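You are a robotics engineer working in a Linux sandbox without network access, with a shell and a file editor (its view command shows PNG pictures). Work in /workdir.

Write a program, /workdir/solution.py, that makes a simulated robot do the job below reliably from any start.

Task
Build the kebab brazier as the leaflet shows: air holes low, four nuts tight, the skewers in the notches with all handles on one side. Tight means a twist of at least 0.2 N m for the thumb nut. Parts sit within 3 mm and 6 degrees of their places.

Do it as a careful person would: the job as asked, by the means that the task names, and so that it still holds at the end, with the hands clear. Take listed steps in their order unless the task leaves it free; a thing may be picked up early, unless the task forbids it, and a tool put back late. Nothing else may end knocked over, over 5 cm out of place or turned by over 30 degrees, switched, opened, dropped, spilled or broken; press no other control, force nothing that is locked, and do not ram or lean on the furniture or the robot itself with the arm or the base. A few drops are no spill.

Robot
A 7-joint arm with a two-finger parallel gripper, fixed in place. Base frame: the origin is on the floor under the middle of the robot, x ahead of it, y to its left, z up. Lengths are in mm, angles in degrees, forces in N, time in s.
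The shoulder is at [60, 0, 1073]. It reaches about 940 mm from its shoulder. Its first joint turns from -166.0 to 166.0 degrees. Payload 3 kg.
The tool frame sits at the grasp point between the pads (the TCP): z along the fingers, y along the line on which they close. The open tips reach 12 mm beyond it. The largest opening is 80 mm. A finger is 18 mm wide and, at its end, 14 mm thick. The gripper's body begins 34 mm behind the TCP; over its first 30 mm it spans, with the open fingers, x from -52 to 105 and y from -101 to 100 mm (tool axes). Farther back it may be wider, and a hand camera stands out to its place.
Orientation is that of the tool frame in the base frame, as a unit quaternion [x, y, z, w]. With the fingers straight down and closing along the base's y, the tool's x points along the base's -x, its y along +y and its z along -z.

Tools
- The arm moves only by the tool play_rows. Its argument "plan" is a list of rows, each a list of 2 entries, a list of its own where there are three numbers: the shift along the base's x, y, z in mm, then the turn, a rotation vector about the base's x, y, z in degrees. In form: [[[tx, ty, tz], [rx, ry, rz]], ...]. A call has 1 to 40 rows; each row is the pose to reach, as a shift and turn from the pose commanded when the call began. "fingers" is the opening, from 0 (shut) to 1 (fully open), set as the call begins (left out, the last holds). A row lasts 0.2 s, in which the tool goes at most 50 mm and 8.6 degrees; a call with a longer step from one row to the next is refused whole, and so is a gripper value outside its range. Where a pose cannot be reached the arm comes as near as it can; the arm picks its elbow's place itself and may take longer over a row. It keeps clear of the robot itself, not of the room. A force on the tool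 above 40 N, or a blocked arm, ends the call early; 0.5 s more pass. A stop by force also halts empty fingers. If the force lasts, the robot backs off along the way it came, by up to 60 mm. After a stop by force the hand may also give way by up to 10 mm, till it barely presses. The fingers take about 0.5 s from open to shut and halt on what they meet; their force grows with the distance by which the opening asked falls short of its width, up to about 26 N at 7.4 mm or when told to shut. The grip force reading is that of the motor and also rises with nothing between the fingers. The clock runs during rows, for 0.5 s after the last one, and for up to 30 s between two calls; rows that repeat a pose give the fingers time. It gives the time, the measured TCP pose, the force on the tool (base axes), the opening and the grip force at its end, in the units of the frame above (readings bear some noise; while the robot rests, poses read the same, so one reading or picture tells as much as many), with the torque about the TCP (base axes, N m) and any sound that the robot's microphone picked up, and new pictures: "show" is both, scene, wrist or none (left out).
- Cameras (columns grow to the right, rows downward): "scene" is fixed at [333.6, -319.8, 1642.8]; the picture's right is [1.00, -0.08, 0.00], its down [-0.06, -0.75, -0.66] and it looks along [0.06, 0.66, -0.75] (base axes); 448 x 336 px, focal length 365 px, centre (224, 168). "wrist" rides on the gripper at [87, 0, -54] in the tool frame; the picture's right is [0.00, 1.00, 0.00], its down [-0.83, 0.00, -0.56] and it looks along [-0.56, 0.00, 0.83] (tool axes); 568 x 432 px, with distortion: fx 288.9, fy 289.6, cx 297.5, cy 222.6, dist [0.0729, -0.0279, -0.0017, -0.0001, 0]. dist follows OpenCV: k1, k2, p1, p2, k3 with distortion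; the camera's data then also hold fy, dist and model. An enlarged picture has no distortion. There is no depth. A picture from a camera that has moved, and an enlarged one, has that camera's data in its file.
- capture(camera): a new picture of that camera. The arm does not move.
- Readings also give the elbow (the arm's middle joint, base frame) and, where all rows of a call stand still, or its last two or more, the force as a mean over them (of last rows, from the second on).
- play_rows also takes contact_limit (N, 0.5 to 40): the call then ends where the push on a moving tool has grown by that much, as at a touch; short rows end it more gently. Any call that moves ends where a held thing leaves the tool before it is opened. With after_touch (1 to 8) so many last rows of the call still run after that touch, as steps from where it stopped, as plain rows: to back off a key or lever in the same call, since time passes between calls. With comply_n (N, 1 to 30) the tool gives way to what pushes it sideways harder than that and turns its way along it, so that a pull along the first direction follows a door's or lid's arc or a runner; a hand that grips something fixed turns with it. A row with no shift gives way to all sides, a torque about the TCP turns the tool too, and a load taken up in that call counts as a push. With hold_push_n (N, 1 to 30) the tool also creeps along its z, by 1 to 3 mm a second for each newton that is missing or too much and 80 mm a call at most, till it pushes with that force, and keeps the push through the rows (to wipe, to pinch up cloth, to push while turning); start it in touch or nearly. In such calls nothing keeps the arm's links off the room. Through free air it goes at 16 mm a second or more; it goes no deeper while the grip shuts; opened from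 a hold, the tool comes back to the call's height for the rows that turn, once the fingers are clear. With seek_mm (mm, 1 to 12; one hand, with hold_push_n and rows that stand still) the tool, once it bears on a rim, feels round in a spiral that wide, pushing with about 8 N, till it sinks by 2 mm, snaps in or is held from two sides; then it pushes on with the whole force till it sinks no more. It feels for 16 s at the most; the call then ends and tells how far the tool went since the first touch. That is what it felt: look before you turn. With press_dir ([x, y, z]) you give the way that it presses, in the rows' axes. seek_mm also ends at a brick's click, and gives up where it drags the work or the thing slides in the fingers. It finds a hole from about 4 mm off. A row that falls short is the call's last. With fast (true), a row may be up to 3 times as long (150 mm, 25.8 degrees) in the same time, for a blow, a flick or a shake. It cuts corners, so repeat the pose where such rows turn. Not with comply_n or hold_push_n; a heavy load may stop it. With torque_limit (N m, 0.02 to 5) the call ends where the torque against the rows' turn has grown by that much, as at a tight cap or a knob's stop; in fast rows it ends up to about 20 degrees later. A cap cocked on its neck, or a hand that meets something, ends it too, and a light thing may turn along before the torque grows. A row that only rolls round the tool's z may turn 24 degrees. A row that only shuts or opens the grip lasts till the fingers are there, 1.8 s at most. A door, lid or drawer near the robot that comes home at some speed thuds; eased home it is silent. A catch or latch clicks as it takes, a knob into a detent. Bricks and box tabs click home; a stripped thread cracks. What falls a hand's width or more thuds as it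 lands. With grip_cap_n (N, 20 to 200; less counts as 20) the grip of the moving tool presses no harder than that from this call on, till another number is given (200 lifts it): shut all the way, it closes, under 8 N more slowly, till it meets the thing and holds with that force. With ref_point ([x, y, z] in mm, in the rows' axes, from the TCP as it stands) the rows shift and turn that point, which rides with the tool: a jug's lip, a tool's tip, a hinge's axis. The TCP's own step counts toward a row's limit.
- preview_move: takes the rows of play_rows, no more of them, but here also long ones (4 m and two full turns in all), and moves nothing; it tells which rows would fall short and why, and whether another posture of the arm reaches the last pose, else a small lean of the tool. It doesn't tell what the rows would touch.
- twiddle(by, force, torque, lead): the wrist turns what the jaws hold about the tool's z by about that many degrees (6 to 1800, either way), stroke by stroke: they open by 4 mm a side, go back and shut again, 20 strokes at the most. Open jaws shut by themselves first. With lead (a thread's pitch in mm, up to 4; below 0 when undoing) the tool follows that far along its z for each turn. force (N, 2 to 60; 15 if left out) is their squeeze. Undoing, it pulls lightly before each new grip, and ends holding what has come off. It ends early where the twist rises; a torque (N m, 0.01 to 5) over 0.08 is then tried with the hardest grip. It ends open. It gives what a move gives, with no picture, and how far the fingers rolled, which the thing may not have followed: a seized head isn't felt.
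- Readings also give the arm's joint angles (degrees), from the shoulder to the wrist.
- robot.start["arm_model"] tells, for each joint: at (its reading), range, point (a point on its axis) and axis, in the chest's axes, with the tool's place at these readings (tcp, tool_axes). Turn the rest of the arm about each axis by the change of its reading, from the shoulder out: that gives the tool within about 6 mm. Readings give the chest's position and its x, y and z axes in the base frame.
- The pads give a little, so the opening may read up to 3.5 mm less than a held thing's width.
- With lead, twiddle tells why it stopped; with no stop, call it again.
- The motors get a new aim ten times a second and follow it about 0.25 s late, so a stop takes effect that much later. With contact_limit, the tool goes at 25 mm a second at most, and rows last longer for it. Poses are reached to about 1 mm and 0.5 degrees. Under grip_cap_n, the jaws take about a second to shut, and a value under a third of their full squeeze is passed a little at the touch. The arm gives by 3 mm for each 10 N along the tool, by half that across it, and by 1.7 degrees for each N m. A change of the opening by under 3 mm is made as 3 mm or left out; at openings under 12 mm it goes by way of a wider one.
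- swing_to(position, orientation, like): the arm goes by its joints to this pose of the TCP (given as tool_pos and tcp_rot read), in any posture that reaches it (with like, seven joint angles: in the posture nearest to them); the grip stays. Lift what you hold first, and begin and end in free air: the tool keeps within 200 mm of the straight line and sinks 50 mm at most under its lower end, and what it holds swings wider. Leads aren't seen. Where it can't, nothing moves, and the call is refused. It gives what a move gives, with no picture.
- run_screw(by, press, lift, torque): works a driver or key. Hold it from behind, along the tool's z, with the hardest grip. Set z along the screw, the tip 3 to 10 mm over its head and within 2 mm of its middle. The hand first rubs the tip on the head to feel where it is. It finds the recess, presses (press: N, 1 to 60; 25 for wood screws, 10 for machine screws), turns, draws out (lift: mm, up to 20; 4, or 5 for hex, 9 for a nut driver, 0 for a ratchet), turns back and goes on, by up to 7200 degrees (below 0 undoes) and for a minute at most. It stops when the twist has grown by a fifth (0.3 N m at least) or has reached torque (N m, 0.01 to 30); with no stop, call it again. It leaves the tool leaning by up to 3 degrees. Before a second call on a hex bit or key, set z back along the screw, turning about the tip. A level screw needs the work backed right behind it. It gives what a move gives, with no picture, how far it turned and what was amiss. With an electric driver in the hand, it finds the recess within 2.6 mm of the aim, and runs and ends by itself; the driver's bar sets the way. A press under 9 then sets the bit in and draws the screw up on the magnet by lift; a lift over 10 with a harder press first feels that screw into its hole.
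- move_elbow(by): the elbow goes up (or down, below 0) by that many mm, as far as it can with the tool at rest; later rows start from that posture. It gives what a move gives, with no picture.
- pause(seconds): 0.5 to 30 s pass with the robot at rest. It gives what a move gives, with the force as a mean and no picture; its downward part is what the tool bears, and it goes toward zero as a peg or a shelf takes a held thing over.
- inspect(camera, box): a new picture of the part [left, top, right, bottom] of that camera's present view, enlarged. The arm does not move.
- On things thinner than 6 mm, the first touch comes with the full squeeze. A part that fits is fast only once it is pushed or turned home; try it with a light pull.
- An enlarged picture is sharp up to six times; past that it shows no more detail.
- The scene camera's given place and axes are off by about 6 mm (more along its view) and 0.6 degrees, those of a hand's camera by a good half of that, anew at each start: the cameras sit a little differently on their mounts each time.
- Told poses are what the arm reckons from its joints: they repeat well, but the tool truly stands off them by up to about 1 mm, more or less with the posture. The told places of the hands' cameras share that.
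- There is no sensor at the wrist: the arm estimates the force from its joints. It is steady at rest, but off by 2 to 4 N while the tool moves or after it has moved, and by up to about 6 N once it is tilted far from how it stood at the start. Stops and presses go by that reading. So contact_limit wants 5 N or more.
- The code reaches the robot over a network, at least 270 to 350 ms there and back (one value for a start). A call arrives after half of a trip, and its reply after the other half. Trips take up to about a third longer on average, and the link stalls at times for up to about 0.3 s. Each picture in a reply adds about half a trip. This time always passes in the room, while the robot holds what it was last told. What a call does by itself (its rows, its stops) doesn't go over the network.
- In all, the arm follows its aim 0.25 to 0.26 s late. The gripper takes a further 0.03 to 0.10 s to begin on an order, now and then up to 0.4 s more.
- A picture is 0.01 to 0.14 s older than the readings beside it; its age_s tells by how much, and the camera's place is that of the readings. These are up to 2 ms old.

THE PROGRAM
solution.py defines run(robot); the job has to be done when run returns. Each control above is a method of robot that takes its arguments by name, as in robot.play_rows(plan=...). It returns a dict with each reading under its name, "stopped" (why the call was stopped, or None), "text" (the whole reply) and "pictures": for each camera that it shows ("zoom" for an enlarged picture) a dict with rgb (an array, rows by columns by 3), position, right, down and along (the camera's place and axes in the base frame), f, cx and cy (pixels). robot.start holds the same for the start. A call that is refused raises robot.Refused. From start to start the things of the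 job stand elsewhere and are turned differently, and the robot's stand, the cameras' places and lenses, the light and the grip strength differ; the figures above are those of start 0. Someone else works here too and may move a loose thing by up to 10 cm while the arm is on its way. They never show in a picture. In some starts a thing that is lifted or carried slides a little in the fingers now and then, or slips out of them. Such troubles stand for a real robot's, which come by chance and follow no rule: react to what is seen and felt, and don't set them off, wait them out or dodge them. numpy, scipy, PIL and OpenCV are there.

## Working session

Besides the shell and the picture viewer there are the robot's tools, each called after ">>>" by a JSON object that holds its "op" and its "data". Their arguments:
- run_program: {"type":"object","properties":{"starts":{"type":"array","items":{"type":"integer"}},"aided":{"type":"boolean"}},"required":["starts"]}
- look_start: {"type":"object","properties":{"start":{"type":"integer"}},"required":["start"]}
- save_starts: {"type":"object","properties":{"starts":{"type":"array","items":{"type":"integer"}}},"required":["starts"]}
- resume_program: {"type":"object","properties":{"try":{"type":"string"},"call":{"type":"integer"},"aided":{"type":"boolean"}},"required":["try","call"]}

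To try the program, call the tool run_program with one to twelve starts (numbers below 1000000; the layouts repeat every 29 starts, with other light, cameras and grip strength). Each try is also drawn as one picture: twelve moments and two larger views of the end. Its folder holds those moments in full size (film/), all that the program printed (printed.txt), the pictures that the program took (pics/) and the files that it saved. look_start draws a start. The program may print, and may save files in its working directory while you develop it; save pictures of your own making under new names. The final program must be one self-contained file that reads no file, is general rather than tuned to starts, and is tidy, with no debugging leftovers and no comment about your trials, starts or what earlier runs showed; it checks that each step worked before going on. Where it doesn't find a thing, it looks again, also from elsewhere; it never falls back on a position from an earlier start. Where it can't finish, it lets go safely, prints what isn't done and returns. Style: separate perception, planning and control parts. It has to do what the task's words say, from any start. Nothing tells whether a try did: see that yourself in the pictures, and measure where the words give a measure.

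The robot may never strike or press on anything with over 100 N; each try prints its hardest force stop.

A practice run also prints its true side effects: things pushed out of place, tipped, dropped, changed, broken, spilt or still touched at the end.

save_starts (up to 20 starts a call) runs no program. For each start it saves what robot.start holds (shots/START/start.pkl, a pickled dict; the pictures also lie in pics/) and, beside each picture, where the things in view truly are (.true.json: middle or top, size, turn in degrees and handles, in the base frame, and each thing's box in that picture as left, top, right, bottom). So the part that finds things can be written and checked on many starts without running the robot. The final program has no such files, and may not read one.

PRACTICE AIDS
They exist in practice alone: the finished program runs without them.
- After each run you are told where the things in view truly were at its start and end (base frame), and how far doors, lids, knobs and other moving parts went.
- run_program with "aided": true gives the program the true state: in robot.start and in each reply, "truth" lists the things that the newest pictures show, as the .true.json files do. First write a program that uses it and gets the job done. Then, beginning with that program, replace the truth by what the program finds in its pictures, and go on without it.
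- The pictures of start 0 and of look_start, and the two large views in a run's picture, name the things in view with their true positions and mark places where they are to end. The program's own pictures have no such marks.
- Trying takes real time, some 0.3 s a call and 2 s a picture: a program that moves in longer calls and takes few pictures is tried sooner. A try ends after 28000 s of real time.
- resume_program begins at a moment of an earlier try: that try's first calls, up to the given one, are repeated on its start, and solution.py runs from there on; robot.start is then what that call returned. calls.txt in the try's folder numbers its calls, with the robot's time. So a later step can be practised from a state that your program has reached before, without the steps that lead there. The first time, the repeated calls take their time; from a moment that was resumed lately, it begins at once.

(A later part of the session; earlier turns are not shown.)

```bash
cd /workdir; cat src/80_handler.py
```

```text
# ----------------------------------------------------------------------------
# Control: taking things and setting them down
# ----------------------------------------------------------------------------

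class Handler:
    """Carries out plans, and keeps the scene up to date as it does."""

    HOVER = ROD_TOP + 9
    LOW_HOVER = 25.0
    SEEN = 0.35
    SEEN_AGAIN = {GRATE: 0.8, RAIL: 0.8, SKEWER: 0.6}
    SEATED = 4.5
    HANGING = 3.2
    ASTRAY = 2.5
    ON_EDGE = 1.9
    RUB_CREEP = 1.0
    OFFSETS = [(0, 0), (0, 0), (0, 1.6), (0, -1.6), (2, 0), (-2, 0)]
    SLOT_OFFSETS = [(0, across) for across in (0, 0, 1.4, -1.4, 2.8, -2.8, 4.2, -4.2)]
    TWISTS = (0.3, 0.3, 0.3, 0.3, 0.25, 0.22)

    def __init__(self, arm, eye, planner):
        self.arm = arm
        self.eye = eye
        self.planner = planner
        self.scene = planner.scene
        self.held = None
        self.in_hand = np.eye(4)

    @property
    def load(self):
        return NOTHING if self.held is None else self.held.kind.solid.at(self.in_hand)

    def check_hold(self):
        if self.held is not None:
            self.held.pose = self.arm.pose @ self.in_hand
            if self.arm.opening < 1.0:
                thing, self.held = self.held, None
                thing.fallen = True
                raise Setback(f"the {thing.kind.name} slipped out", thing)

    def slide(self, tool, speed=120.0, **options):
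        self.arm.slide(tool, speed, **options)
        self.check_hold()

    def rise(self):
        if self.planner.aloft(self.arm.aim, self.load)[2, 3] > self.arm.aim[2, 3] + 1:
            if self.held is None and not is_under(self.arm.aim, backed(self.arm.aim, APPROACH)):
                self.slide(backed(self.arm.aim, APPROACH), 60)
            self.slide(self.planner.aloft(self.arm.aim, self.load))

    def travel(self, tool):
        for stop in self.planner.route(self.arm.joints, tool, self.load, self.arm.opening):
            self.arm.swing(stop)
            self.check_hold()
            if self.arm.stopped:
                raise Setback("the arm was stopped on its way")

    def carry(self, tool):
        """Take the held thing to a pose: low over the table, or else by the arm's joints."""
        way = self.planner.low_way(self.arm.joints, tool, self.load, self.arm.opening)
        if way is not None:
            self.slide(shift(z=way[0][2, 3] - self.arm.aim[2, 3]) @ self.arm.aim)
            self.arm.trace(way[1:] + way[-1:])
            self.check_hold()
        if way is None or self.arm.stopped or np.abs(self.arm.joints - self.arm.kinematics.solve(tool)).max() > 35:
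            self.rise()
            self.travel(self.planner.aloft(tool, self.load))
        self.slide(tool)

    def sight(self, thing, search, before=None):
        """Update a thing's pose from a new picture; gives how well it shows. It should show about as well as before."""
        view = self.eye.look()
        if thing.carrier is self.scene.rack:
            self.watch_carrier(thing.carrier, view)
        fit = track_standing(self.scene, thing, [view], search)
        if fit.support < self.SEEN or fit.count < 15:
            raise Setback(f"the {thing.kind.name} is not where it was", thing)
        self.scene.move(thing, fit.pose)
        if before is not None and thing.kind in self.SEEN_AGAIN and (
                fit.support < before * self.SEEN_AGAIN[thing.kind] or end_support(self.scene, thing, view) < self.SEEN):
            raise Setback(f"the {thing.kind.name} seems to have been moved", thing)
        return fit.support

    def reach(self, plan):
        """Bring the open fingers round a thing; gives the pose that they are to have there."""
        thing, grip = plan.thing, plan.grip
        on_thing = inverse(thing.pose) @ plan.pick.tool
        self.travel(self.planner.aloft(backed(plan.pick.tool, APPROACH), thing.kind.solid.at(inverse(grip.tool))))
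        support = self.sight(thing, 7)
        self.slide(backed(thing.pose @ on_thing, APPROACH), opening=plan.pick.opening)
        self.sight(thing, 3, None if thing.failed_grips else support)
        tool = plan.pick.tool if plan.action is TIGHTEN else thing.pose @ on_thing
        self.slide(backed(tool, APPROACH - 10))
        self.slide(backed(tool, -grip.sink), 40, contact_limit=8)
        if distance(self.arm.pose, tool) > 4:
            raise Setback(f"the hand did not get round the {thing.kind.name}", thing)
        if self.arm.stopped and not grip.sink:
            self.slide(backed(self.arm.aim, 1.5))
        if thing.kind is RAIL and not (thing.fallen or thing.failed_grips) and has_slid(thing, self.eye.look()):
            raise Setback("the rail seems to have been moved", thing)
        return tool

    def grasp(self, plan):
        tool, width = self.reach(plan), plan.grip.width
        if plan.grip.sink:
            self.arm.pinch()
        else:
            self.arm.set_opening(0)
        if not max(0.6 * width - 0.5, width - 6) < self.arm.opening < width + 2.5:
            self.slide(backed(self.arm.aim, plan.grip.sink))
            self.arm.set_opening(plan.pick.opening)
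            raise Setback(f"the fingers did not close on the {plan.thing.kind.name}", plan.thing)
        miss = transform(inverse(self.arm.pose), tool[:3, 3])
        self.in_hand = shift(miss[0], 0, miss[2]) @ inverse(plan.grip.tool)

    def lift(self, thing):
        self.scene.things.remove(thing)
        self.held, thing.carrier, thing.stand = thing, None, thing.pose
        self.slide(shift(z=22) @ self.arm.aim, 40)

    def view_load(self):
        kind, corners = self.held.kind, np.vstack(self.load.corners())
        if kind in (GRATE, RAIL) or self.arm.opening > 40:
            return self.eye.look()
        shown = corners[corners[:, 0] > -15] if kind in PLATES else corners
        return self.eye.look_closely(transform(self.arm.pose, shown))

    def watch_load(self):
        """Take note of how the held thing lies between the pads; gives by how many degrees it has swung."""
        if self.held.kind is SKEWER:
            return 0.0
        fit = track_held(self.scene, self.held, self.view_load(), self.arm.pose)
        if fit.support < 0.55 or fit.count < 15:
            return 0.0
        before, self.in_hand = self.in_hand, inverse(self.arm.pose) @ fit.pose
        self.check_hold()
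        return rotation_between(before, self.in_hand)[1]

    def watch_carrier(self, carrier, view):
        """Where the base or the rack seems to stand from here."""
        track, sure = (track_base, 0.75) if carrier is self.scene.base else (track_holder, 0.6)
        fit = track(self.scene, carrier, [view], carrier.pose, self.load.at(self.arm.pose))
        if fit.tried > 60 and fit.support < 0.2:
            raise Setback(f"the {carrier.kind.name} is not where it was", carrier)
        if fit.count < 40 or fit.support < sure:
            return carrier.pose
        if distance(fit.pose, carrier.pose) > 1.8 or angle(fit.pose, carrier.pose) > 0.6:
            self.scene.move(carrier, fit.pose)
        return fit.pose

    def hoisted(self, tool, level):
        """The pose straight over or under another in which the load's lowest point is at a level."""
        return shift(z=level - lowest(self.load.at(tool))) @ tool

    def hover(self, place, offset, level):
        """Hold the thing over a place, moved along and across it; gives the tool's pose down there."""
        tool = place @ inverse(self.in_hand)
        tool = pose(offset[0] * np.cross(UP, place[:3, 1]) + offset[1] * place[:3, 1]) @ tool
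        self.slide(self.hoisted(tool, level))
        return tool

    def lower(self, tool, push):
        """Go down till the held thing meets something; gives how far over the goal that was."""
        self.slide(shift(z=-2.5) @ tool, 30, contact_limit=push)
        return self.arm.pose[2, 3] - tool[2, 3]

    def enter(self, tool):
        """Start a plate into its posts; tells whether it went. An end that catches swings it without being felt."""
        inside = shift(z=WALL - 7) @ tool
        if self.lower(inside, 6) > 0 and self.lower(inside, 11) > 2:
            return False
        return not has_swung(self.held, self.view_load(), self.arm.pose)

    def urge(self, tool, reach):
        """Go on from a touch short of a seat, feeling about on a rod's tip; tells whether the thing got there."""
        for _ in range(3):
            start = self.arm.pose[2, 3]
            if self.held.kind in (POST, RAIL, NUT) and self.held.pose[2, 3] > self.scene.table + ROD_SHOULDER - 4:
                self.arm.feel(3)
                self.check_hold()
            else:
                self.lower(tool, 11)
            if self.arm.pose[2, 3] - tool[2, 3] < reach or self.arm.pose[2, 3] > start - 2:
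                break
        return self.arm.pose[2, 3] - tool[2, 3] < reach

    def insert(self, place, carrier):
        """Lower the held thing to a place, trying round it for the way in."""
        kind, seating, along = self.held.kind, carrier is self.scene.base, 0.0
        reach = self.SEATED + (5.5 if kind in PLATES or seating and kind is NUT else 0)
        level = self.scene.table + self.HOVER if carrier else lowest(kind.solid.at(place)) + self.LOW_HOVER
        offsets = self.OFFSETS if seating else self.SLOT_OFFSETS if carrier else [(0, 0)]
        for attempt, offset in enumerate(np.array(offsets)):
            tool = self.hover(place, offset + (along, 0), level)
            swing = self.watch_load()
            if attempt and seating and kind in PLATES and abs(swing) > 2.5:
                along = -np.sign(swing * tool[:3, 1] @ place[:3, 1])
            tool = self.hover(place, offset + (along, 0), level)
            if not (seating and kind in PLATES) or self.enter(tool):
                if self.lower(tool, 6) < reach or seating and self.urge(tool, reach):
                    return
            self.slide(self.hoisted(self.arm.aim, level))
        raise Setback(f"the {kind.name} does not go in", *filter(None, [carrier]))

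    def deliver(self, hold, carrier):
        thing, place = self.held, hold.frame
        self.carry(self.planner.aloft(hold.tool, self.load) if carrier else shift(z=self.LOW_HOVER) @ hold.tool)
        if carrier is not None:
            on_carrier, view = inverse(carrier.pose) @ place, self.eye.look()
            place = self.watch_carrier(carrier, view) @ on_carrier
            if thing.kind in PLATES and carrier is self.scene.base:
                place = track_slots(self.scene, place, view, self.load.at(self.arm.pose))
        self.insert(place, carrier)
        self.release(hold.opening)
        thing.pose = pose(thing.pose[:3, 3], place[:3, :3]) if thing.kind is NUT else place
        thing.carrier = carrier

    def release(self, opening):
        self.scene.things.append(self.held)
        self.held = None
        self.arm.set_opening(opening)

    def let_go(self):
        """Set the held thing down on whatever lies under it."""
        self.lower(self.hoisted(self.arm.aim, self.scene.table), 8)
        self.release(self.arm.opening + 12)

    def put_down(self):
        """Be rid of the held thing: where it came from, else wherever there is room."""
        self.rise()
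        self.watch_load()
        for hold, carrier in islice(self.planner.refuges(self.held, inverse(self.in_hand)), 3):
            try:
                self.deliver(hold, carrier)
                return
            except Setback as setback:
                self.scene.doubt(*setback.suspects)
                if self.held is None:
                    raise
        self.let_go()

    def inspect(self, thing):
        """Check that a thing has stayed where it was let go of. If one on a rod has not, the base has moved."""
        search = 6 if thing.kind is SKEWER or thing.carrier is self.scene.rack else 4
        fit = track_standing(self.scene, thing, [self.eye.look()], search)
        if fit.support < self.SEEN:
            raise Setback(f"the {thing.kind.name} did not stay in place", thing)
        if thing.carrier is not self.scene.base:
            thing.pose = fit.pose
        elif distance(fit.pose, thing.pose) > self.ASTRAY:
            self.scene.doubt(thing if thing.kind in (GRATE, SKEWER) else self.scene.base)

    def press_home(self, rail):
        """Press a rail down toward each end, which may hang on its rod's shoulder; tells whether both are down."""
        over, gaps = shift(z=22) @ self.arm.aim, []
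        self.slide(over)
        self.arm.set_opening(0)
        for x in both(1.5 * NOTCH_PITCH):
            ready = pose(x * rail.pose[:3, 0]) @ over
            tool = shift(z=rail.pose[2, 3] + RAIL.size[2] - lowest(finger_solid(0).at(ready))) @ ready
            self.slide(ready)
            if self.lower(tool, 8) > self.HANGING:
                self.arm.feel(3)
            gaps.append(self.arm.pose[2, 3] - tool[2, 3])
            self.slide(ready)
        return max(gaps) < self.HANGING

    def may_be_rolled(self, skewer):
        """A skewer's square blade is sure to lie flat only across both bars of the rest."""
        return skewer.fallen or skewer.pose[2, 3] < self.scene.table + REST.size[2] or tilt_of(skewer.pose) > 4

    def roll_flat(self, skewer):
        """Rub to and fro across a blade that may be wedged on edge in its notches; tells whether it lies flat.

        The press makes the skewer creep a little toward its point.
        """
        tool = downward(transform(skewer.pose, (SKEWER_OFFSET, 0, 14.5)), yaw_of(self.arm.aim))
        self.slide(self.planner.aloft(tool), opening=0)
        self.slide(shift(z=12) @ tool)
        self.lower(tool, 6)
        for stroke in (5, -10, 12, -14):
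            self.arm.rub(stroke * skewer.pose[:3, 1])
            gap = self.arm.pose[2, 3] - tool[2, 3]
            if gap < self.ON_EDGE:
                break
        self.rise()
        return gap < self.ON_EDGE

    def transfer(self, plan):
        thing, hold = plan.thing, plan.place
        rolled = plan.action is SEAT and thing.kind is SKEWER and self.may_be_rolled(thing)
        self.grasp(plan)
        self.lift(thing)
        self.deliver(hold._replace(frame=hold.frame @ shift(-self.RUB_CREEP * rolled)), plan.outcome.carrier)
        if plan.action is SEAT and thing.kind is RAIL and not self.press_home(thing):
            thing.carrier = None
            raise Setback("a rail does not lie flat")
        self.rise()
        if rolled and not self.roll_flat(thing):
            thing.carrier, thing.fallen = None, True
            raise Setback("a skewer does not lie flat")
        if plan.action is TURN:
            thing.pose = plan.outcome.pose
            self.scene.doubt(thing)
        else:
            thing.fallen = False
            self.inspect(thing)

    def tow(self, plan):
        self.grasp(plan)
        start = self.arm.pose
        self.slide(pose((plan.place.tool - plan.pick.tool)[:3, 3]) @ self.arm.aim, 20, contact_limit=20)
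        self.scene.move(self.scene.rack, pose((self.arm.pose - start)[:3, 3] * (1, 1, 0)) @ self.scene.rack.pose)
        self.scene.doubt(self.scene.rack)
        self.arm.set_opening(plan.place.opening)
        self.rise()

    def drag(self, plan):
        self.reach(plan)
        self.arm.rub((plan.place.tool - plan.pick.tool)[:3, 3])
        plan.thing.pose, plan.thing.fallen = plan.outcome.pose, True
        self.scene.doubt(plan.thing)
        self.rise()

    def is_raised(self, seat):
        """Whether a nut looks more as if it stood at the top of its thread than in its seat."""
        views, scene = [self.eye.look()], self.scene.supposing(self.scene.of_kind(NUT))
        high, low = (track_standing(scene, Thing(NUT, shift(z=rise) @ seat), views, 2) for rise in (NUT_TRAVEL, 0))
        return high.count > low.count

    def tighten(self, plan):
        """Screw a nut down till the twist rises; last with less twist, in case the jaws slip before that."""
        nut = plan.thing
        self.reach(plan)
        seat = min((self.scene.base.pose @ each for each in SEATS[NUT]), key=lambda each: distance(each, nut.pose))
        height, lowest_grip = self.arm.pose[2, 3], (seat @ plan.grip.tool)[2, 3] + 1
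        for twist in self.TWISTS:
            self.arm.twiddle(by=1800, lead=1, torque=twist)
            nut.tight = "torque" in (self.arm.stopped or "")
            if nut.tight:
                break
            height = max(height - NUT_TRAVEL / 2, lowest_grip)
            self.slide(downward((*plan.pick.tool[:2, 3], height), yaw_of(self.arm.pose)), 40)
        self.rise()
        if not nut.tight and self.is_raised(seat):
            nut.carrier = None
            raise Setback("a nut does not catch on its thread")
        nut.pose = seat
        if not nut.tight:
            raise Setback("a nut does not come tight", nut)
        self.inspect(nut)

    def carry_out(self, plan):
        try:
            {TOW: self.tow, DRAG: self.drag, TIGHTEN: self.tighten}.get(plan.action, self.transfer)(plan)
        except Setback:
            plan.thing.failed_grips.append(plan.grip)
            raise
```

```bash
cd /workdir; cat src/90_builder.py src/70_arm.py src/50_kinematics.py src/47_tracking.py
```

```text
# ----------------------------------------------------------------------------
# The job
# ----------------------------------------------------------------------------

class Builder:
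    """Works through the leaflet's steps, and looks into whatever goes wrong."""

    PATIENCE = 16
    REPEATS = 6
    MOST_MOVES = 45

    def __init__(self, robot):
        self.arm = Arm(robot)
        self.eye = Eye(robot, self.arm)
        self.surveyor = Surveyor(robot, self.arm, self.eye)
        self.scene = self.surveyor.survey()
        self.planner = Planner(self.arm.kinematics, self.scene)
        self.handler = Handler(self.arm, self.eye, self.planner)

    def look_from(self, tools):
        views = []
        for tool in tools:
            tool = max(tool, self.planner.aloft(tool), key=lambda each: each[2, 3])
            with suppress(NoWay):
                self.handler.travel(tool)
                if self.arm.opening < Arm.FULL_OPENING - 2:
                    self.arm.set_opening(Arm.FULL_OPENING)
                views.append(self.eye.look())
        return views

    def look_round(self, place):
        azimuth = self.arm.kinematics.azimuth(place)
        centre = np.r_[place[:2], self.scene.table] - max(self.arm.kinematics.radius(place) - 720, 0) * heading(azimuth)
        return self.look_from(downward(centre + (0, 0, 240) + 20 * heading(azimuth + yaw), azimuth + yaw, 14)
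                              for yaw in (345, 270, 180, 95))

    def look_into(self, suspect):
        """Find a thing anew: where it was, else anywhere on the table."""
        review(self.scene, self.look_round(suspect.centre), suspect)
        if self.scene.lost:
            centre = self.scene.base.pose[:3, 3]
            views = self.look_from(self.surveyor.station_poses(MAIN_STATIONS + SPARE_STATIONS, centre))
            for thing in seek_lost(self.scene, views, centre, 750):
                review(self.scene, self.look_round(thing.centre), thing)

    def clear_hand(self):
        if self.handler.held is not None:
            self.scene.doubt(self.handler.held)
            self.handler.put_down()
        self.handler.rise()

    def advance(self, last):
        """Make one move toward the end of a step, or of an earlier one that has come undone."""
        self.clear_hand()
        while self.scene.doubtful:
            self.look_into(self.scene.doubtful[0])
            del self.scene.doubtful[0]
        step = self.planner.first_open(last)
        if step is not None:
            plan = self.planner.next_move(step)
            if plan is None:
                raise Setback(f"no {step.name} can be taken", *self.scene.loose(step), *self.scene.lost)
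            self.handler.carry_out(plan)

    def do_step(self, step):
        reasons = []
        for _ in range(self.MOST_MOVES):
            if not self.scene.doubtful and self.planner.first_open(step) is None:
                return
            try:
                self.advance(step)
            except Setback as setback:
                self.scene.doubt(*setback.suspects)
                reasons.append(str(setback))
                if len(reasons) > self.PATIENCE or reasons.count(reasons[-1]) > self.REPEATS:
                    raise
        raise Setback(f"the {step.name}s take too many moves")

    def check_work(self):
        """Look at the finished brazier from all sides; tells whether its top is still as it was put."""
        views = self.look_round(self.scene.base.centre)
        follow_carrier(self.scene, self.scene.base, views)
        for thing in self.scene.of_kind(NUT, SKEWER):
            fit = track_standing(self.scene, thing, views, 5)
            if fit.support < Handler.SEEN:
                self.scene.doubt(thing)
            elif thing.kind is SKEWER and distance(fit.pose, thing.pose) > TOLERANCE:
                thing.pose, thing.carrier = fit.pose, None
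        return not self.scene.doubtful and not self.scene.loose(SKEWER)

    def build(self):
        for _ in range(3):
            for step in STEPS:
                self.do_step(step)
            if self.check_work():
                return
        raise Setback("the finished brazier does not look right")

    def withdraw(self):
        """Set down what is held and take the hand away from the work."""
        with suppress(Setback):
            self.clear_hand()
        with suppress(Setback):
            if self.handler.held is not None:
                self.handler.let_go()
            self.handler.rise()

    def undone(self):
        counts = {f"{kind.name}(s) not in place": len(self.scene.vacant(kind)) for kind in STEPS}
        counts["nut(s) not tight"] = len(self.planner.slack_nuts())
        return [f"{count} {fault}" for fault, count in counts.items() if count]


def run(robot):
    try:
        builder = Builder(robot)
    except Setback as setback:
        print(f"Nothing is built: {setback}.")
        return
    try:
        builder.build()
    except Exception as trouble:
        builder.withdraw()
        print(f"Not done: {trouble}.", *builder.undone(), sep="\n")
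# ----------------------------------------------------------------------------
# Control: the arm and the gripper
# ----------------------------------------------------------------------------

class Arm:
    """Moves to absolute poses and keeps the latest readings."""

    FULL_OPENING = 80.0
    ROW_TIME = 0.2
    MOST_ROWS = 40
    LONGEST_ROW, WIDEST_ROW = 48.0, 8.2

    def __init__(self, robot):
        self.robot = robot
        self.kinematics = Kinematics(robot.start)
        self.read(robot.start)
        self.aim = self.pose.copy()

    def read(self, reply):
        self.pose = pose(reply["tool_pos"], Rotation.from_quat(reply["tcp_rot"]).as_matrix())
        self.joints = np.array(reply["joint angles"], float)
        self.opening = reply["opening"]
        self.stopped = reply.get("stopped")

    def order(self, control, aim, **arguments):
        try:
            self.read(control(**arguments))
        except self.robot.Refused as refusal:
            raise Setback(f"the robot refused a move: {refusal}") from refusal
        self.aim = self.pose.copy() if self.stopped or aim is None else aim.copy()

    def swing(self, tool):
        """Go by the joints to a pose; row by row along the same way if the robot finds none."""
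        joints = self.kinematics.solve(tool)
        try:
            self.order(self.robot.swing_to, tool, position=tool[:3, 3].tolist(), like=joints.tolist(),
                       orientation=Rotation.from_matrix(tool[:3, :3]).as_quat().tolist())
        except Setback:
            self.trace(self.kinematics.way(self.joints, joints, 2.5)[1:] + [tool])
        if not self.stopped:
            self.order(self.robot.pause, tool, seconds=0.5)

    def play(self, poses, opening=None, **options):
        if opening is not None:
            options["fingers"] = float(np.clip(opening / self.FULL_OPENING, 0, 1))
        plan = [[(row[:3, 3] - self.aim[:3, 3]).tolist(), rotation_between(self.aim, row).tolist()] for row in poses]
        self.order(self.robot.play_rows, poses[-1], plan=plan, **options)

    def trace(self, poses):
        """Go through some poses, with rows put in between those that lie too far apart."""
        rows = []
        for before, after in zip([self.aim] + poses, poses):
            count = 1 + int(max(distance(before, after) / self.LONGEST_ROW, angle(before, after) / self.WIDEST_ROW))
            rows += [blend(before, after, (index + 1) / count) for index in range(count)]
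        for start in range(0, len(rows), self.MOST_ROWS):
            self.play(rows[start:start + self.MOST_ROWS])
            if self.stopped:
                break

    def slide(self, tool, speed=120.0, **options):
        """Go straight to a pose, easing in and out."""
        rows = max(distance(self.aim, tool) / (speed * self.ROW_TIME), angle(self.aim, tool) / 5.0, 1.0)
        rows = min(int(np.ceil(rows)), self.MOST_ROWS - 1)
        shares = 0.5 - 0.5 * np.cos(np.pi * np.arange(1, rows + 1) / rows)
        self.play([blend(self.aim, tool, share) for share in shares] + [tool], **options)

    def set_opening(self, width):
        """A stop by force halts the fingers too, so they are told again."""
        for _ in range(3):
            self.play([self.aim] * 4, opening=width)
            if not self.stopped:
                break

    def feel(self, width):
        """Bear down on a rim and feel round for the way in."""
        self.play([self.aim] * 3, hold_push_n=8, seek_mm=width, press_dir=[0, 0, -1])
        self.aim = self.pose.copy()

    def pinch(self):
        """Shut the fingers with their tips pressed on what lies under them."""
        for opening, rows in ((None, 3), (0, 7)):
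            self.play([self.aim] * rows, opening, hold_push_n=6, press_dir=[0, 0, -1])
            self.aim = self.pose.copy()

    def rub(self, way):
        """Go a level way with the fingertips pressed on what lies under them."""
        shares = spaced(0, 1, max(8 / np.linalg.norm(way), 1 / (self.MOST_ROWS - 5)))
        self.play([pose(share * way) @ self.aim for share in (0, 0, *shares, 1)], hold_push_n=6, press_dir=[0, 0, -1])
        self.aim = self.pose.copy()

    def twiddle(self, **arguments):
        self.order(self.robot.twiddle, None, **arguments)


class Eye:
    """The camera on the hand."""

    def __init__(self, robot, arm):
        self.robot = robot
        self.arm = arm
        self.lens = View(robot.start["pictures"]["wrist"])
        self.mount = inverse(arm.pose) @ self.lens.told
        self.correction = np.eye(4)
        self.balance = np.ones(3)

    def shoot(self, part=None):
        """A picture, or an enlarged part of it, placed by the tool's own reading."""
        if part is None:
            picture = self.robot.capture(camera="wrist")["pictures"]["wrist"]
        else:
            picture = self.robot.inspect(camera="wrist", box=part)["pictures"]["zoom"]
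        return Shot(dict(picture, position=(self.arm.pose @ self.mount)[:3, 3]), self.arm.pose, self.arm.opening)

    def view(self, shot):
        return View(shot.picture, self.correction, self.balance, finger_solid(shot.opening).at(shot.tool))

    def look(self):
        return self.view(self.shoot())

    def look_closely(self, points, margin=40):
        """A view that is enlarged round some points."""
        whole = self.lens.size
        pixels = self.lens.pixels(transform(inverse(self.arm.pose @ self.mount @ self.correction), points))
        pixels = np.clip(pixels, margin, whole - margin)
        share = np.max((np.ptp(pixels, axis=0) + 2 * margin) / whole)
        if share > 0.85:
            return self.look()
        corner = np.clip((pixels.min(0) + pixels.max(0) - whole * share) / 2, 0, whole * (1 - share))
        return self.view(self.shoot(np.r_[corner, corner + whole * share].astype(int).tolist()))
# ----------------------------------------------------------------------------
# Planning: the arm's kinematics
# ----------------------------------------------------------------------------

class Kinematics:
    """Forward and inverse kinematics, with the elbow kept up unless the wrist needs it aside."""

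    STRETCH_MARGIN = 4.0
    JOINT_MARGIN = np.array([10.0, 8.0, 10.0, 6.0, 10.0, 8.0, 8.0])
    SWIVELS = (0, 30, -30, 60, -60)

    def __init__(self, start):
        model = start["arm_model"]
        chest = pose(start["chest position"], np.array(start["chest axes"], float).T)
        self.rest = np.array(model["at"], float)
        self.limits = np.array(model["range"], float)
        self.points = transform(chest, model["point"])
        self.axes = unit(np.array(model["axis"], float) @ chest[:3, :3].T)
        self.tool = chest @ pose(model["tcp"], Rotation.from_matrix(np.array(model["tool_axes"]).T).as_matrix())
        self.shoulder = self.points[1]
        self.span = np.linalg.norm(self.points[3] - self.points[1]) + np.linalg.norm(self.points[5] - self.points[3])
        wrist = transform(inverse(self.tool), self.points[5])
        self.wrist_back, self.wrist_aside = -wrist[2], np.hypot(wrist[0], wrist[1])

    def chain(self, joints):
        """The tool's pose and each joint's point and axis."""
        frame, points, axes = np.eye(4), [], []
        for point, axis, change in zip(self.points, self.axes, joints - self.rest):
            points.append(frame[:3, :3] @ point + frame[:3, 3])
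            axes.append(frame[:3, :3] @ axis)
            link = turn(*(axis * change))
            link[:3, 3] = point - link[:3, :3] @ point
            frame = frame @ link
        return frame @ self.tool, np.array(points), np.array(axes)

    def forward(self, joints):
        return self.chain(joints)[0]

    def way(self, start, end, step):
        """The tool's poses as the joints go evenly from one posture to another, by at most step degrees."""
        return [self.forward(start + share * (end - start))
                for share in spaced(0, 1, step / max(np.abs(end - start).max(), step))]

    def slack(self, tool):
        """How many mm of the arm's length are to spare at a pose."""
        shoulder = transform(inverse(tool), self.shoulder)
        aside = np.hypot(shoulder[0], shoulder[1]) - self.wrist_aside
        return self.span - self.STRETCH_MARGIN - np.hypot(aside, shoulder[2] + self.wrist_back)

    def azimuth(self, point):
        return bearing(point - self.shoulder)

    def radius(self, point):
        return float(np.linalg.norm((point - self.shoulder)[:2]))

    def leeway(self, joints):
        """How many degrees each joint may still turn."""
        return np.minimum(joints - self.limits[:, 0], self.limits[:, 1] - joints)

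    def solve(self, tool):
        """Joint angles for a pose, or None if it is out of reach or too near a joint's end."""
        if self.slack(tool) < 0:
            return None
        azimuth = self.azimuth(transform(tool, (0, 0, -self.wrist_back)))
        plain = np.array([azimuth, 25.0, 0.0, 105.0, 0.0, 55.0, azimuth - bearing(np.cross(UP, tool[:3, 1])) + 180])
        for swivel in self.SWIVELS:
            joints = self.converge(tool, plain, swivel)
            if joints is None or np.all(self.leeway(joints) > self.JOINT_MARGIN):
                return joints
            plain = plain if swivel else joints
        return None

    def converge(self, tool, joints, swivel):
        for _ in range(40):
            frame, points, axes = self.chain(joints)
            error = np.r_[tool[:3, 3] - frame[:3, 3], 5 * rotation_between(frame, tool), swivel - joints[2]]
            if np.linalg.norm(error) < 0.3:
                middle = self.limits[6].mean()
                return np.r_[joints[:6], middle + wrap(joints[6] - middle)]
            jacobian = np.vstack([np.radians(np.cross(axes, frame[:3, 3] - points)).T, 5 * axes.T, np.eye(7)[2]])
            step = np.linalg.solve(jacobian.T @ jacobian + 0.002 * np.eye(7), jacobian.T @ error)
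            joints = joints + step * min(1.0, 25 / np.abs(step).max())
        return None
# ----------------------------------------------------------------------------
# Perception: following a known thing from close by
# ----------------------------------------------------------------------------

def is_slotted(thing, rack):
    skin = transform(inverse(rack.pose), thing.skin)
    foot = skin[skin[:, 2] < RACK.size[2] - 4]
    return (thing.kind in PLATES and len(foot) > 10 and np.abs(wrap(foot[:, 1], SLOT_PITCH)).mean() < 7
            and np.all(np.abs(foot.mean(0)[:2]) < RACK.size[:2] / 2)
            and abs(thing.pose[:3, 1] @ rack.pose[:3, 1]) > 0.96)


def track_standing(scene, thing, views, search, held=NOTHING):
    """The fit of a thing that should still be about where it was. A plate in the rack may lean to either side."""
    kind = thing.kind
    toppled, reach = tilt_of(thing.pose) > 12, search / 2
    features = kind.marks if toppled else kind.details if scene.is_over_base(thing) else kind.features
    if is_slotted(thing, scene.rack):
        pivot = pose(thing.skin[np.argsort(thing.skin[:, 2])[:20]].mean(0), scene.rack.pose[:3, :3])
        spread = (search, 0.7, 0, 0.6 * search, 0, 0.5)
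        steps = [move(x=way * search) for move in (shift, turn) for way in both(0.8)]
        if toppled:
            steps, reach = [shift(x) @ turn(x=lean) for x in (0, -10, 10) for lean in range(-14, 15, 2)], 16
    else:
        pivot = level_pose(*thing.centre, yaw_of(thing.pose))
        spread = (search, search, 0, 0, 0, {POST: 8.0, NUT: 8.0 * toppled}.get(kind, 1.5))
        steps = [pose(0.8 * search * heading(way)) for way in range(0, 360, 90)]
    pivot, others = inverse(thing.pose) @ pivot, (scene.solid(thing) + held).grown(-0.5)
    fits = [fit_pose(views, features, thing.pose, spread, search, pivot, others)]
    for step in steps if fits[0].support < 0.7 else ():
        start = thing.pose @ pivot @ step @ inverse(pivot)
        fits.append(fit_pose(views, features, start, spread, reach, pivot, others))
    return max(fits, key=lambda fit: fit.count * (1.15 if fit is fits[0] else 1))


def end_support(scene, thing, view):
    """The share of a thing's crosswise edges that show. Its sides look the same wherever it has slid along them."""
    found = []
    for feature in thing.kind.features:
        points, pixels, normals = outline(view, feature.shape, thing.pose, scene.solid(thing), 2.0)
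        lengthwise = unit(view.project(transform(thing.pose @ shift(1), points)) - pixels)
        crosswise = np.abs(np.sum(lengthwise * normals, axis=1)) > 0.7
        found += list(np.isfinite(find_edges(view, feature.colour, pixels[crosswise], normals[crosswise], 2.5)))
    return np.mean(found) if len(found) > 5 else 1.0


def has_slid(rail, view):
    """Whether, seen from close over a rail, the shaded wall of one of its notches is off its place."""
    camera = transform(inverse(rail.pose), view.position)[0]
    wall = np.sign(camera) * (NOTCH_PITCH * np.round((abs(camera) - 50) / NOTCH_PITCH) - 3.5)
    offsets = np.arange(-27, 28)
    points = transform(rail.pose, box(wall + offsets, (-1, 0, 1), (8, 10, 12))).reshape(len(offsets), -1, 3)
    shade = sample(view.cue(darkness), view.project(points)).mean(1)
    return abs(offsets[8:-8][np.argmax(shade[8:-8] - np.maximum(shade[:-16], shade[16:]))]) > 5


def track_base(scene, base, views, guess, held=NOTHING):
    """The fit of the base with the posts and nuts on it. Its rim alone is easily taken for its shadow."""
    riders, onto_base = scene.riders(base), inverse(base.pose)
    features = BASE.details + [Feature(placed(onto_base @ thing.pose, feature.shape), feature.colour)
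                               for thing in riders if thing.kind in (POST, NUT) for feature in thing.kind.features]
    others = scene.solid(base, *riders) + held
    work = Solid.union(thing.solid for thing in riders).at(onto_base).grown(-2.5)

    def fit(start):
        return fit_pose(views, features, start, (1, 1, 0, 0, 0, 0.3), 3, others=others + work.at(start))

    unmoved = fit(guess)
    if unmoved.support > 0.7:
        return unmoved
    moved = max((fit(pose(3.5 * heading(way)) @ guess) for way in range(0, 360, 45)), key=merit)
    return moved if moved.count > 1.35 * unmoved.count else unmoved


def track_holder(scene, holder, views, guess, held=NOTHING, asides=(0, 10, -10)):
    """The fit of the rack or the skewers' rest. It may have been pushed aside, so its rim is sought first."""
    features, others = holder.kind.features, scene.solid(holder) + held

    def fit(shown, start, search):
        return fit_pose(views, shown, start, np.array([1, 1, 0, 0, 0, 0.3]) * search / 3, search, others=others)

    starts = [guess] + [fit(features[:1], guess @ shift(y=aside), 13).pose for aside in asides]
    return max((fit(features, start, 3) for start in starts), key=lambda each: each.count)


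def track_slots(scene, place, view, held):
    """A plate's place, moved to where its two posts truly stand."""
    posts = sorted(scene.of_kind(POST), key=lambda post: distance(post.pose, place))[:2]
    ends, seen = [], []
    for post in posts:
        ends.append(place @ shift(transform(inverse(place), post.centre)[0]))
        fit = track_standing(scene, post, [view], 2, held)
        trust = fit.count / (fit.count + 8) * (fit.support > 0.5 and distance(fit.pose, ends[-1]) < 4)
        seen.append(blend(ends[-1], fit.pose, trust)[:3, 3])
    skew = bearing(seen[1] - seen[0]) - bearing((ends[1] - ends[0])[:3, 3])
    return level_pose(*np.mean(seen, axis=0), yaw_of(place) + skew)


def has_swung(plate, view, tool):
    """Whether the near top corner of a held plate has left its place in the picture."""
    end = np.sign(plate.pose[:3, 0] @ tool[:3, 0]) * plate.kind.size[0] / 2
    corner = transform(plate.pose, box([end], spaced(-0.6, 0.6, 0.3), [plate.kind.size[2]]))
    pixels = view.project(corner)
    onward = view.project(corner + 1.8 * tool[:3, 0]) - pixels
    return np.isfinite(find_edges(view, MIRROR, pixels, unit(onward), np.linalg.norm(onward[0]))).mean() < 0.5


def track_held(scene, thing, view, tool):
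    """The fit of a thing between the pads, where it may have slid and swung."""
    kind, pivot = thing.kind, inverse(thing.pose) @ tool
    features, others = kind.details, scene.solid()
    if roll_of(pivot) > 45:
        starts = [tool @ turn(x=roll) @ inverse(pivot) for roll in (0, 5, -5, 10, -10)]
        return max((fit_pose([view], kind.marks, start, (2, 0.4, 2, 4, 4, 1), 4, pivot, others) for start in starts),
                   key=merit)

    def likelihood(fit):
        moved = inverse(tool) @ fit.pose @ pivot
        return fit.support - 0.005 * (distance(moved, np.eye(4)) + angle(moved, np.eye(4)))

    starts = [tool @ shift(x, 0, z) @ turn(y=swing) @ inverse(pivot) for swing in (0, 2.5, -2.5, 5, -5)
              for x, z in ((0, 0), (2, 0), (-2, 0), (4, 0), (-4, 0), (0, 3), (0, 6), (0, 9))]
    rough = max((fit_pose([view], features, start, (1, 0.4, 1, 0.3, 1, 0.3), 1.5, pivot, others) for start in starts),
                key=likelihood)
    return fit_pose([view], features, rough.pose, (3, 0.4, 5, 0.3, 3, 0.3), 0.5, pivot, others)
```

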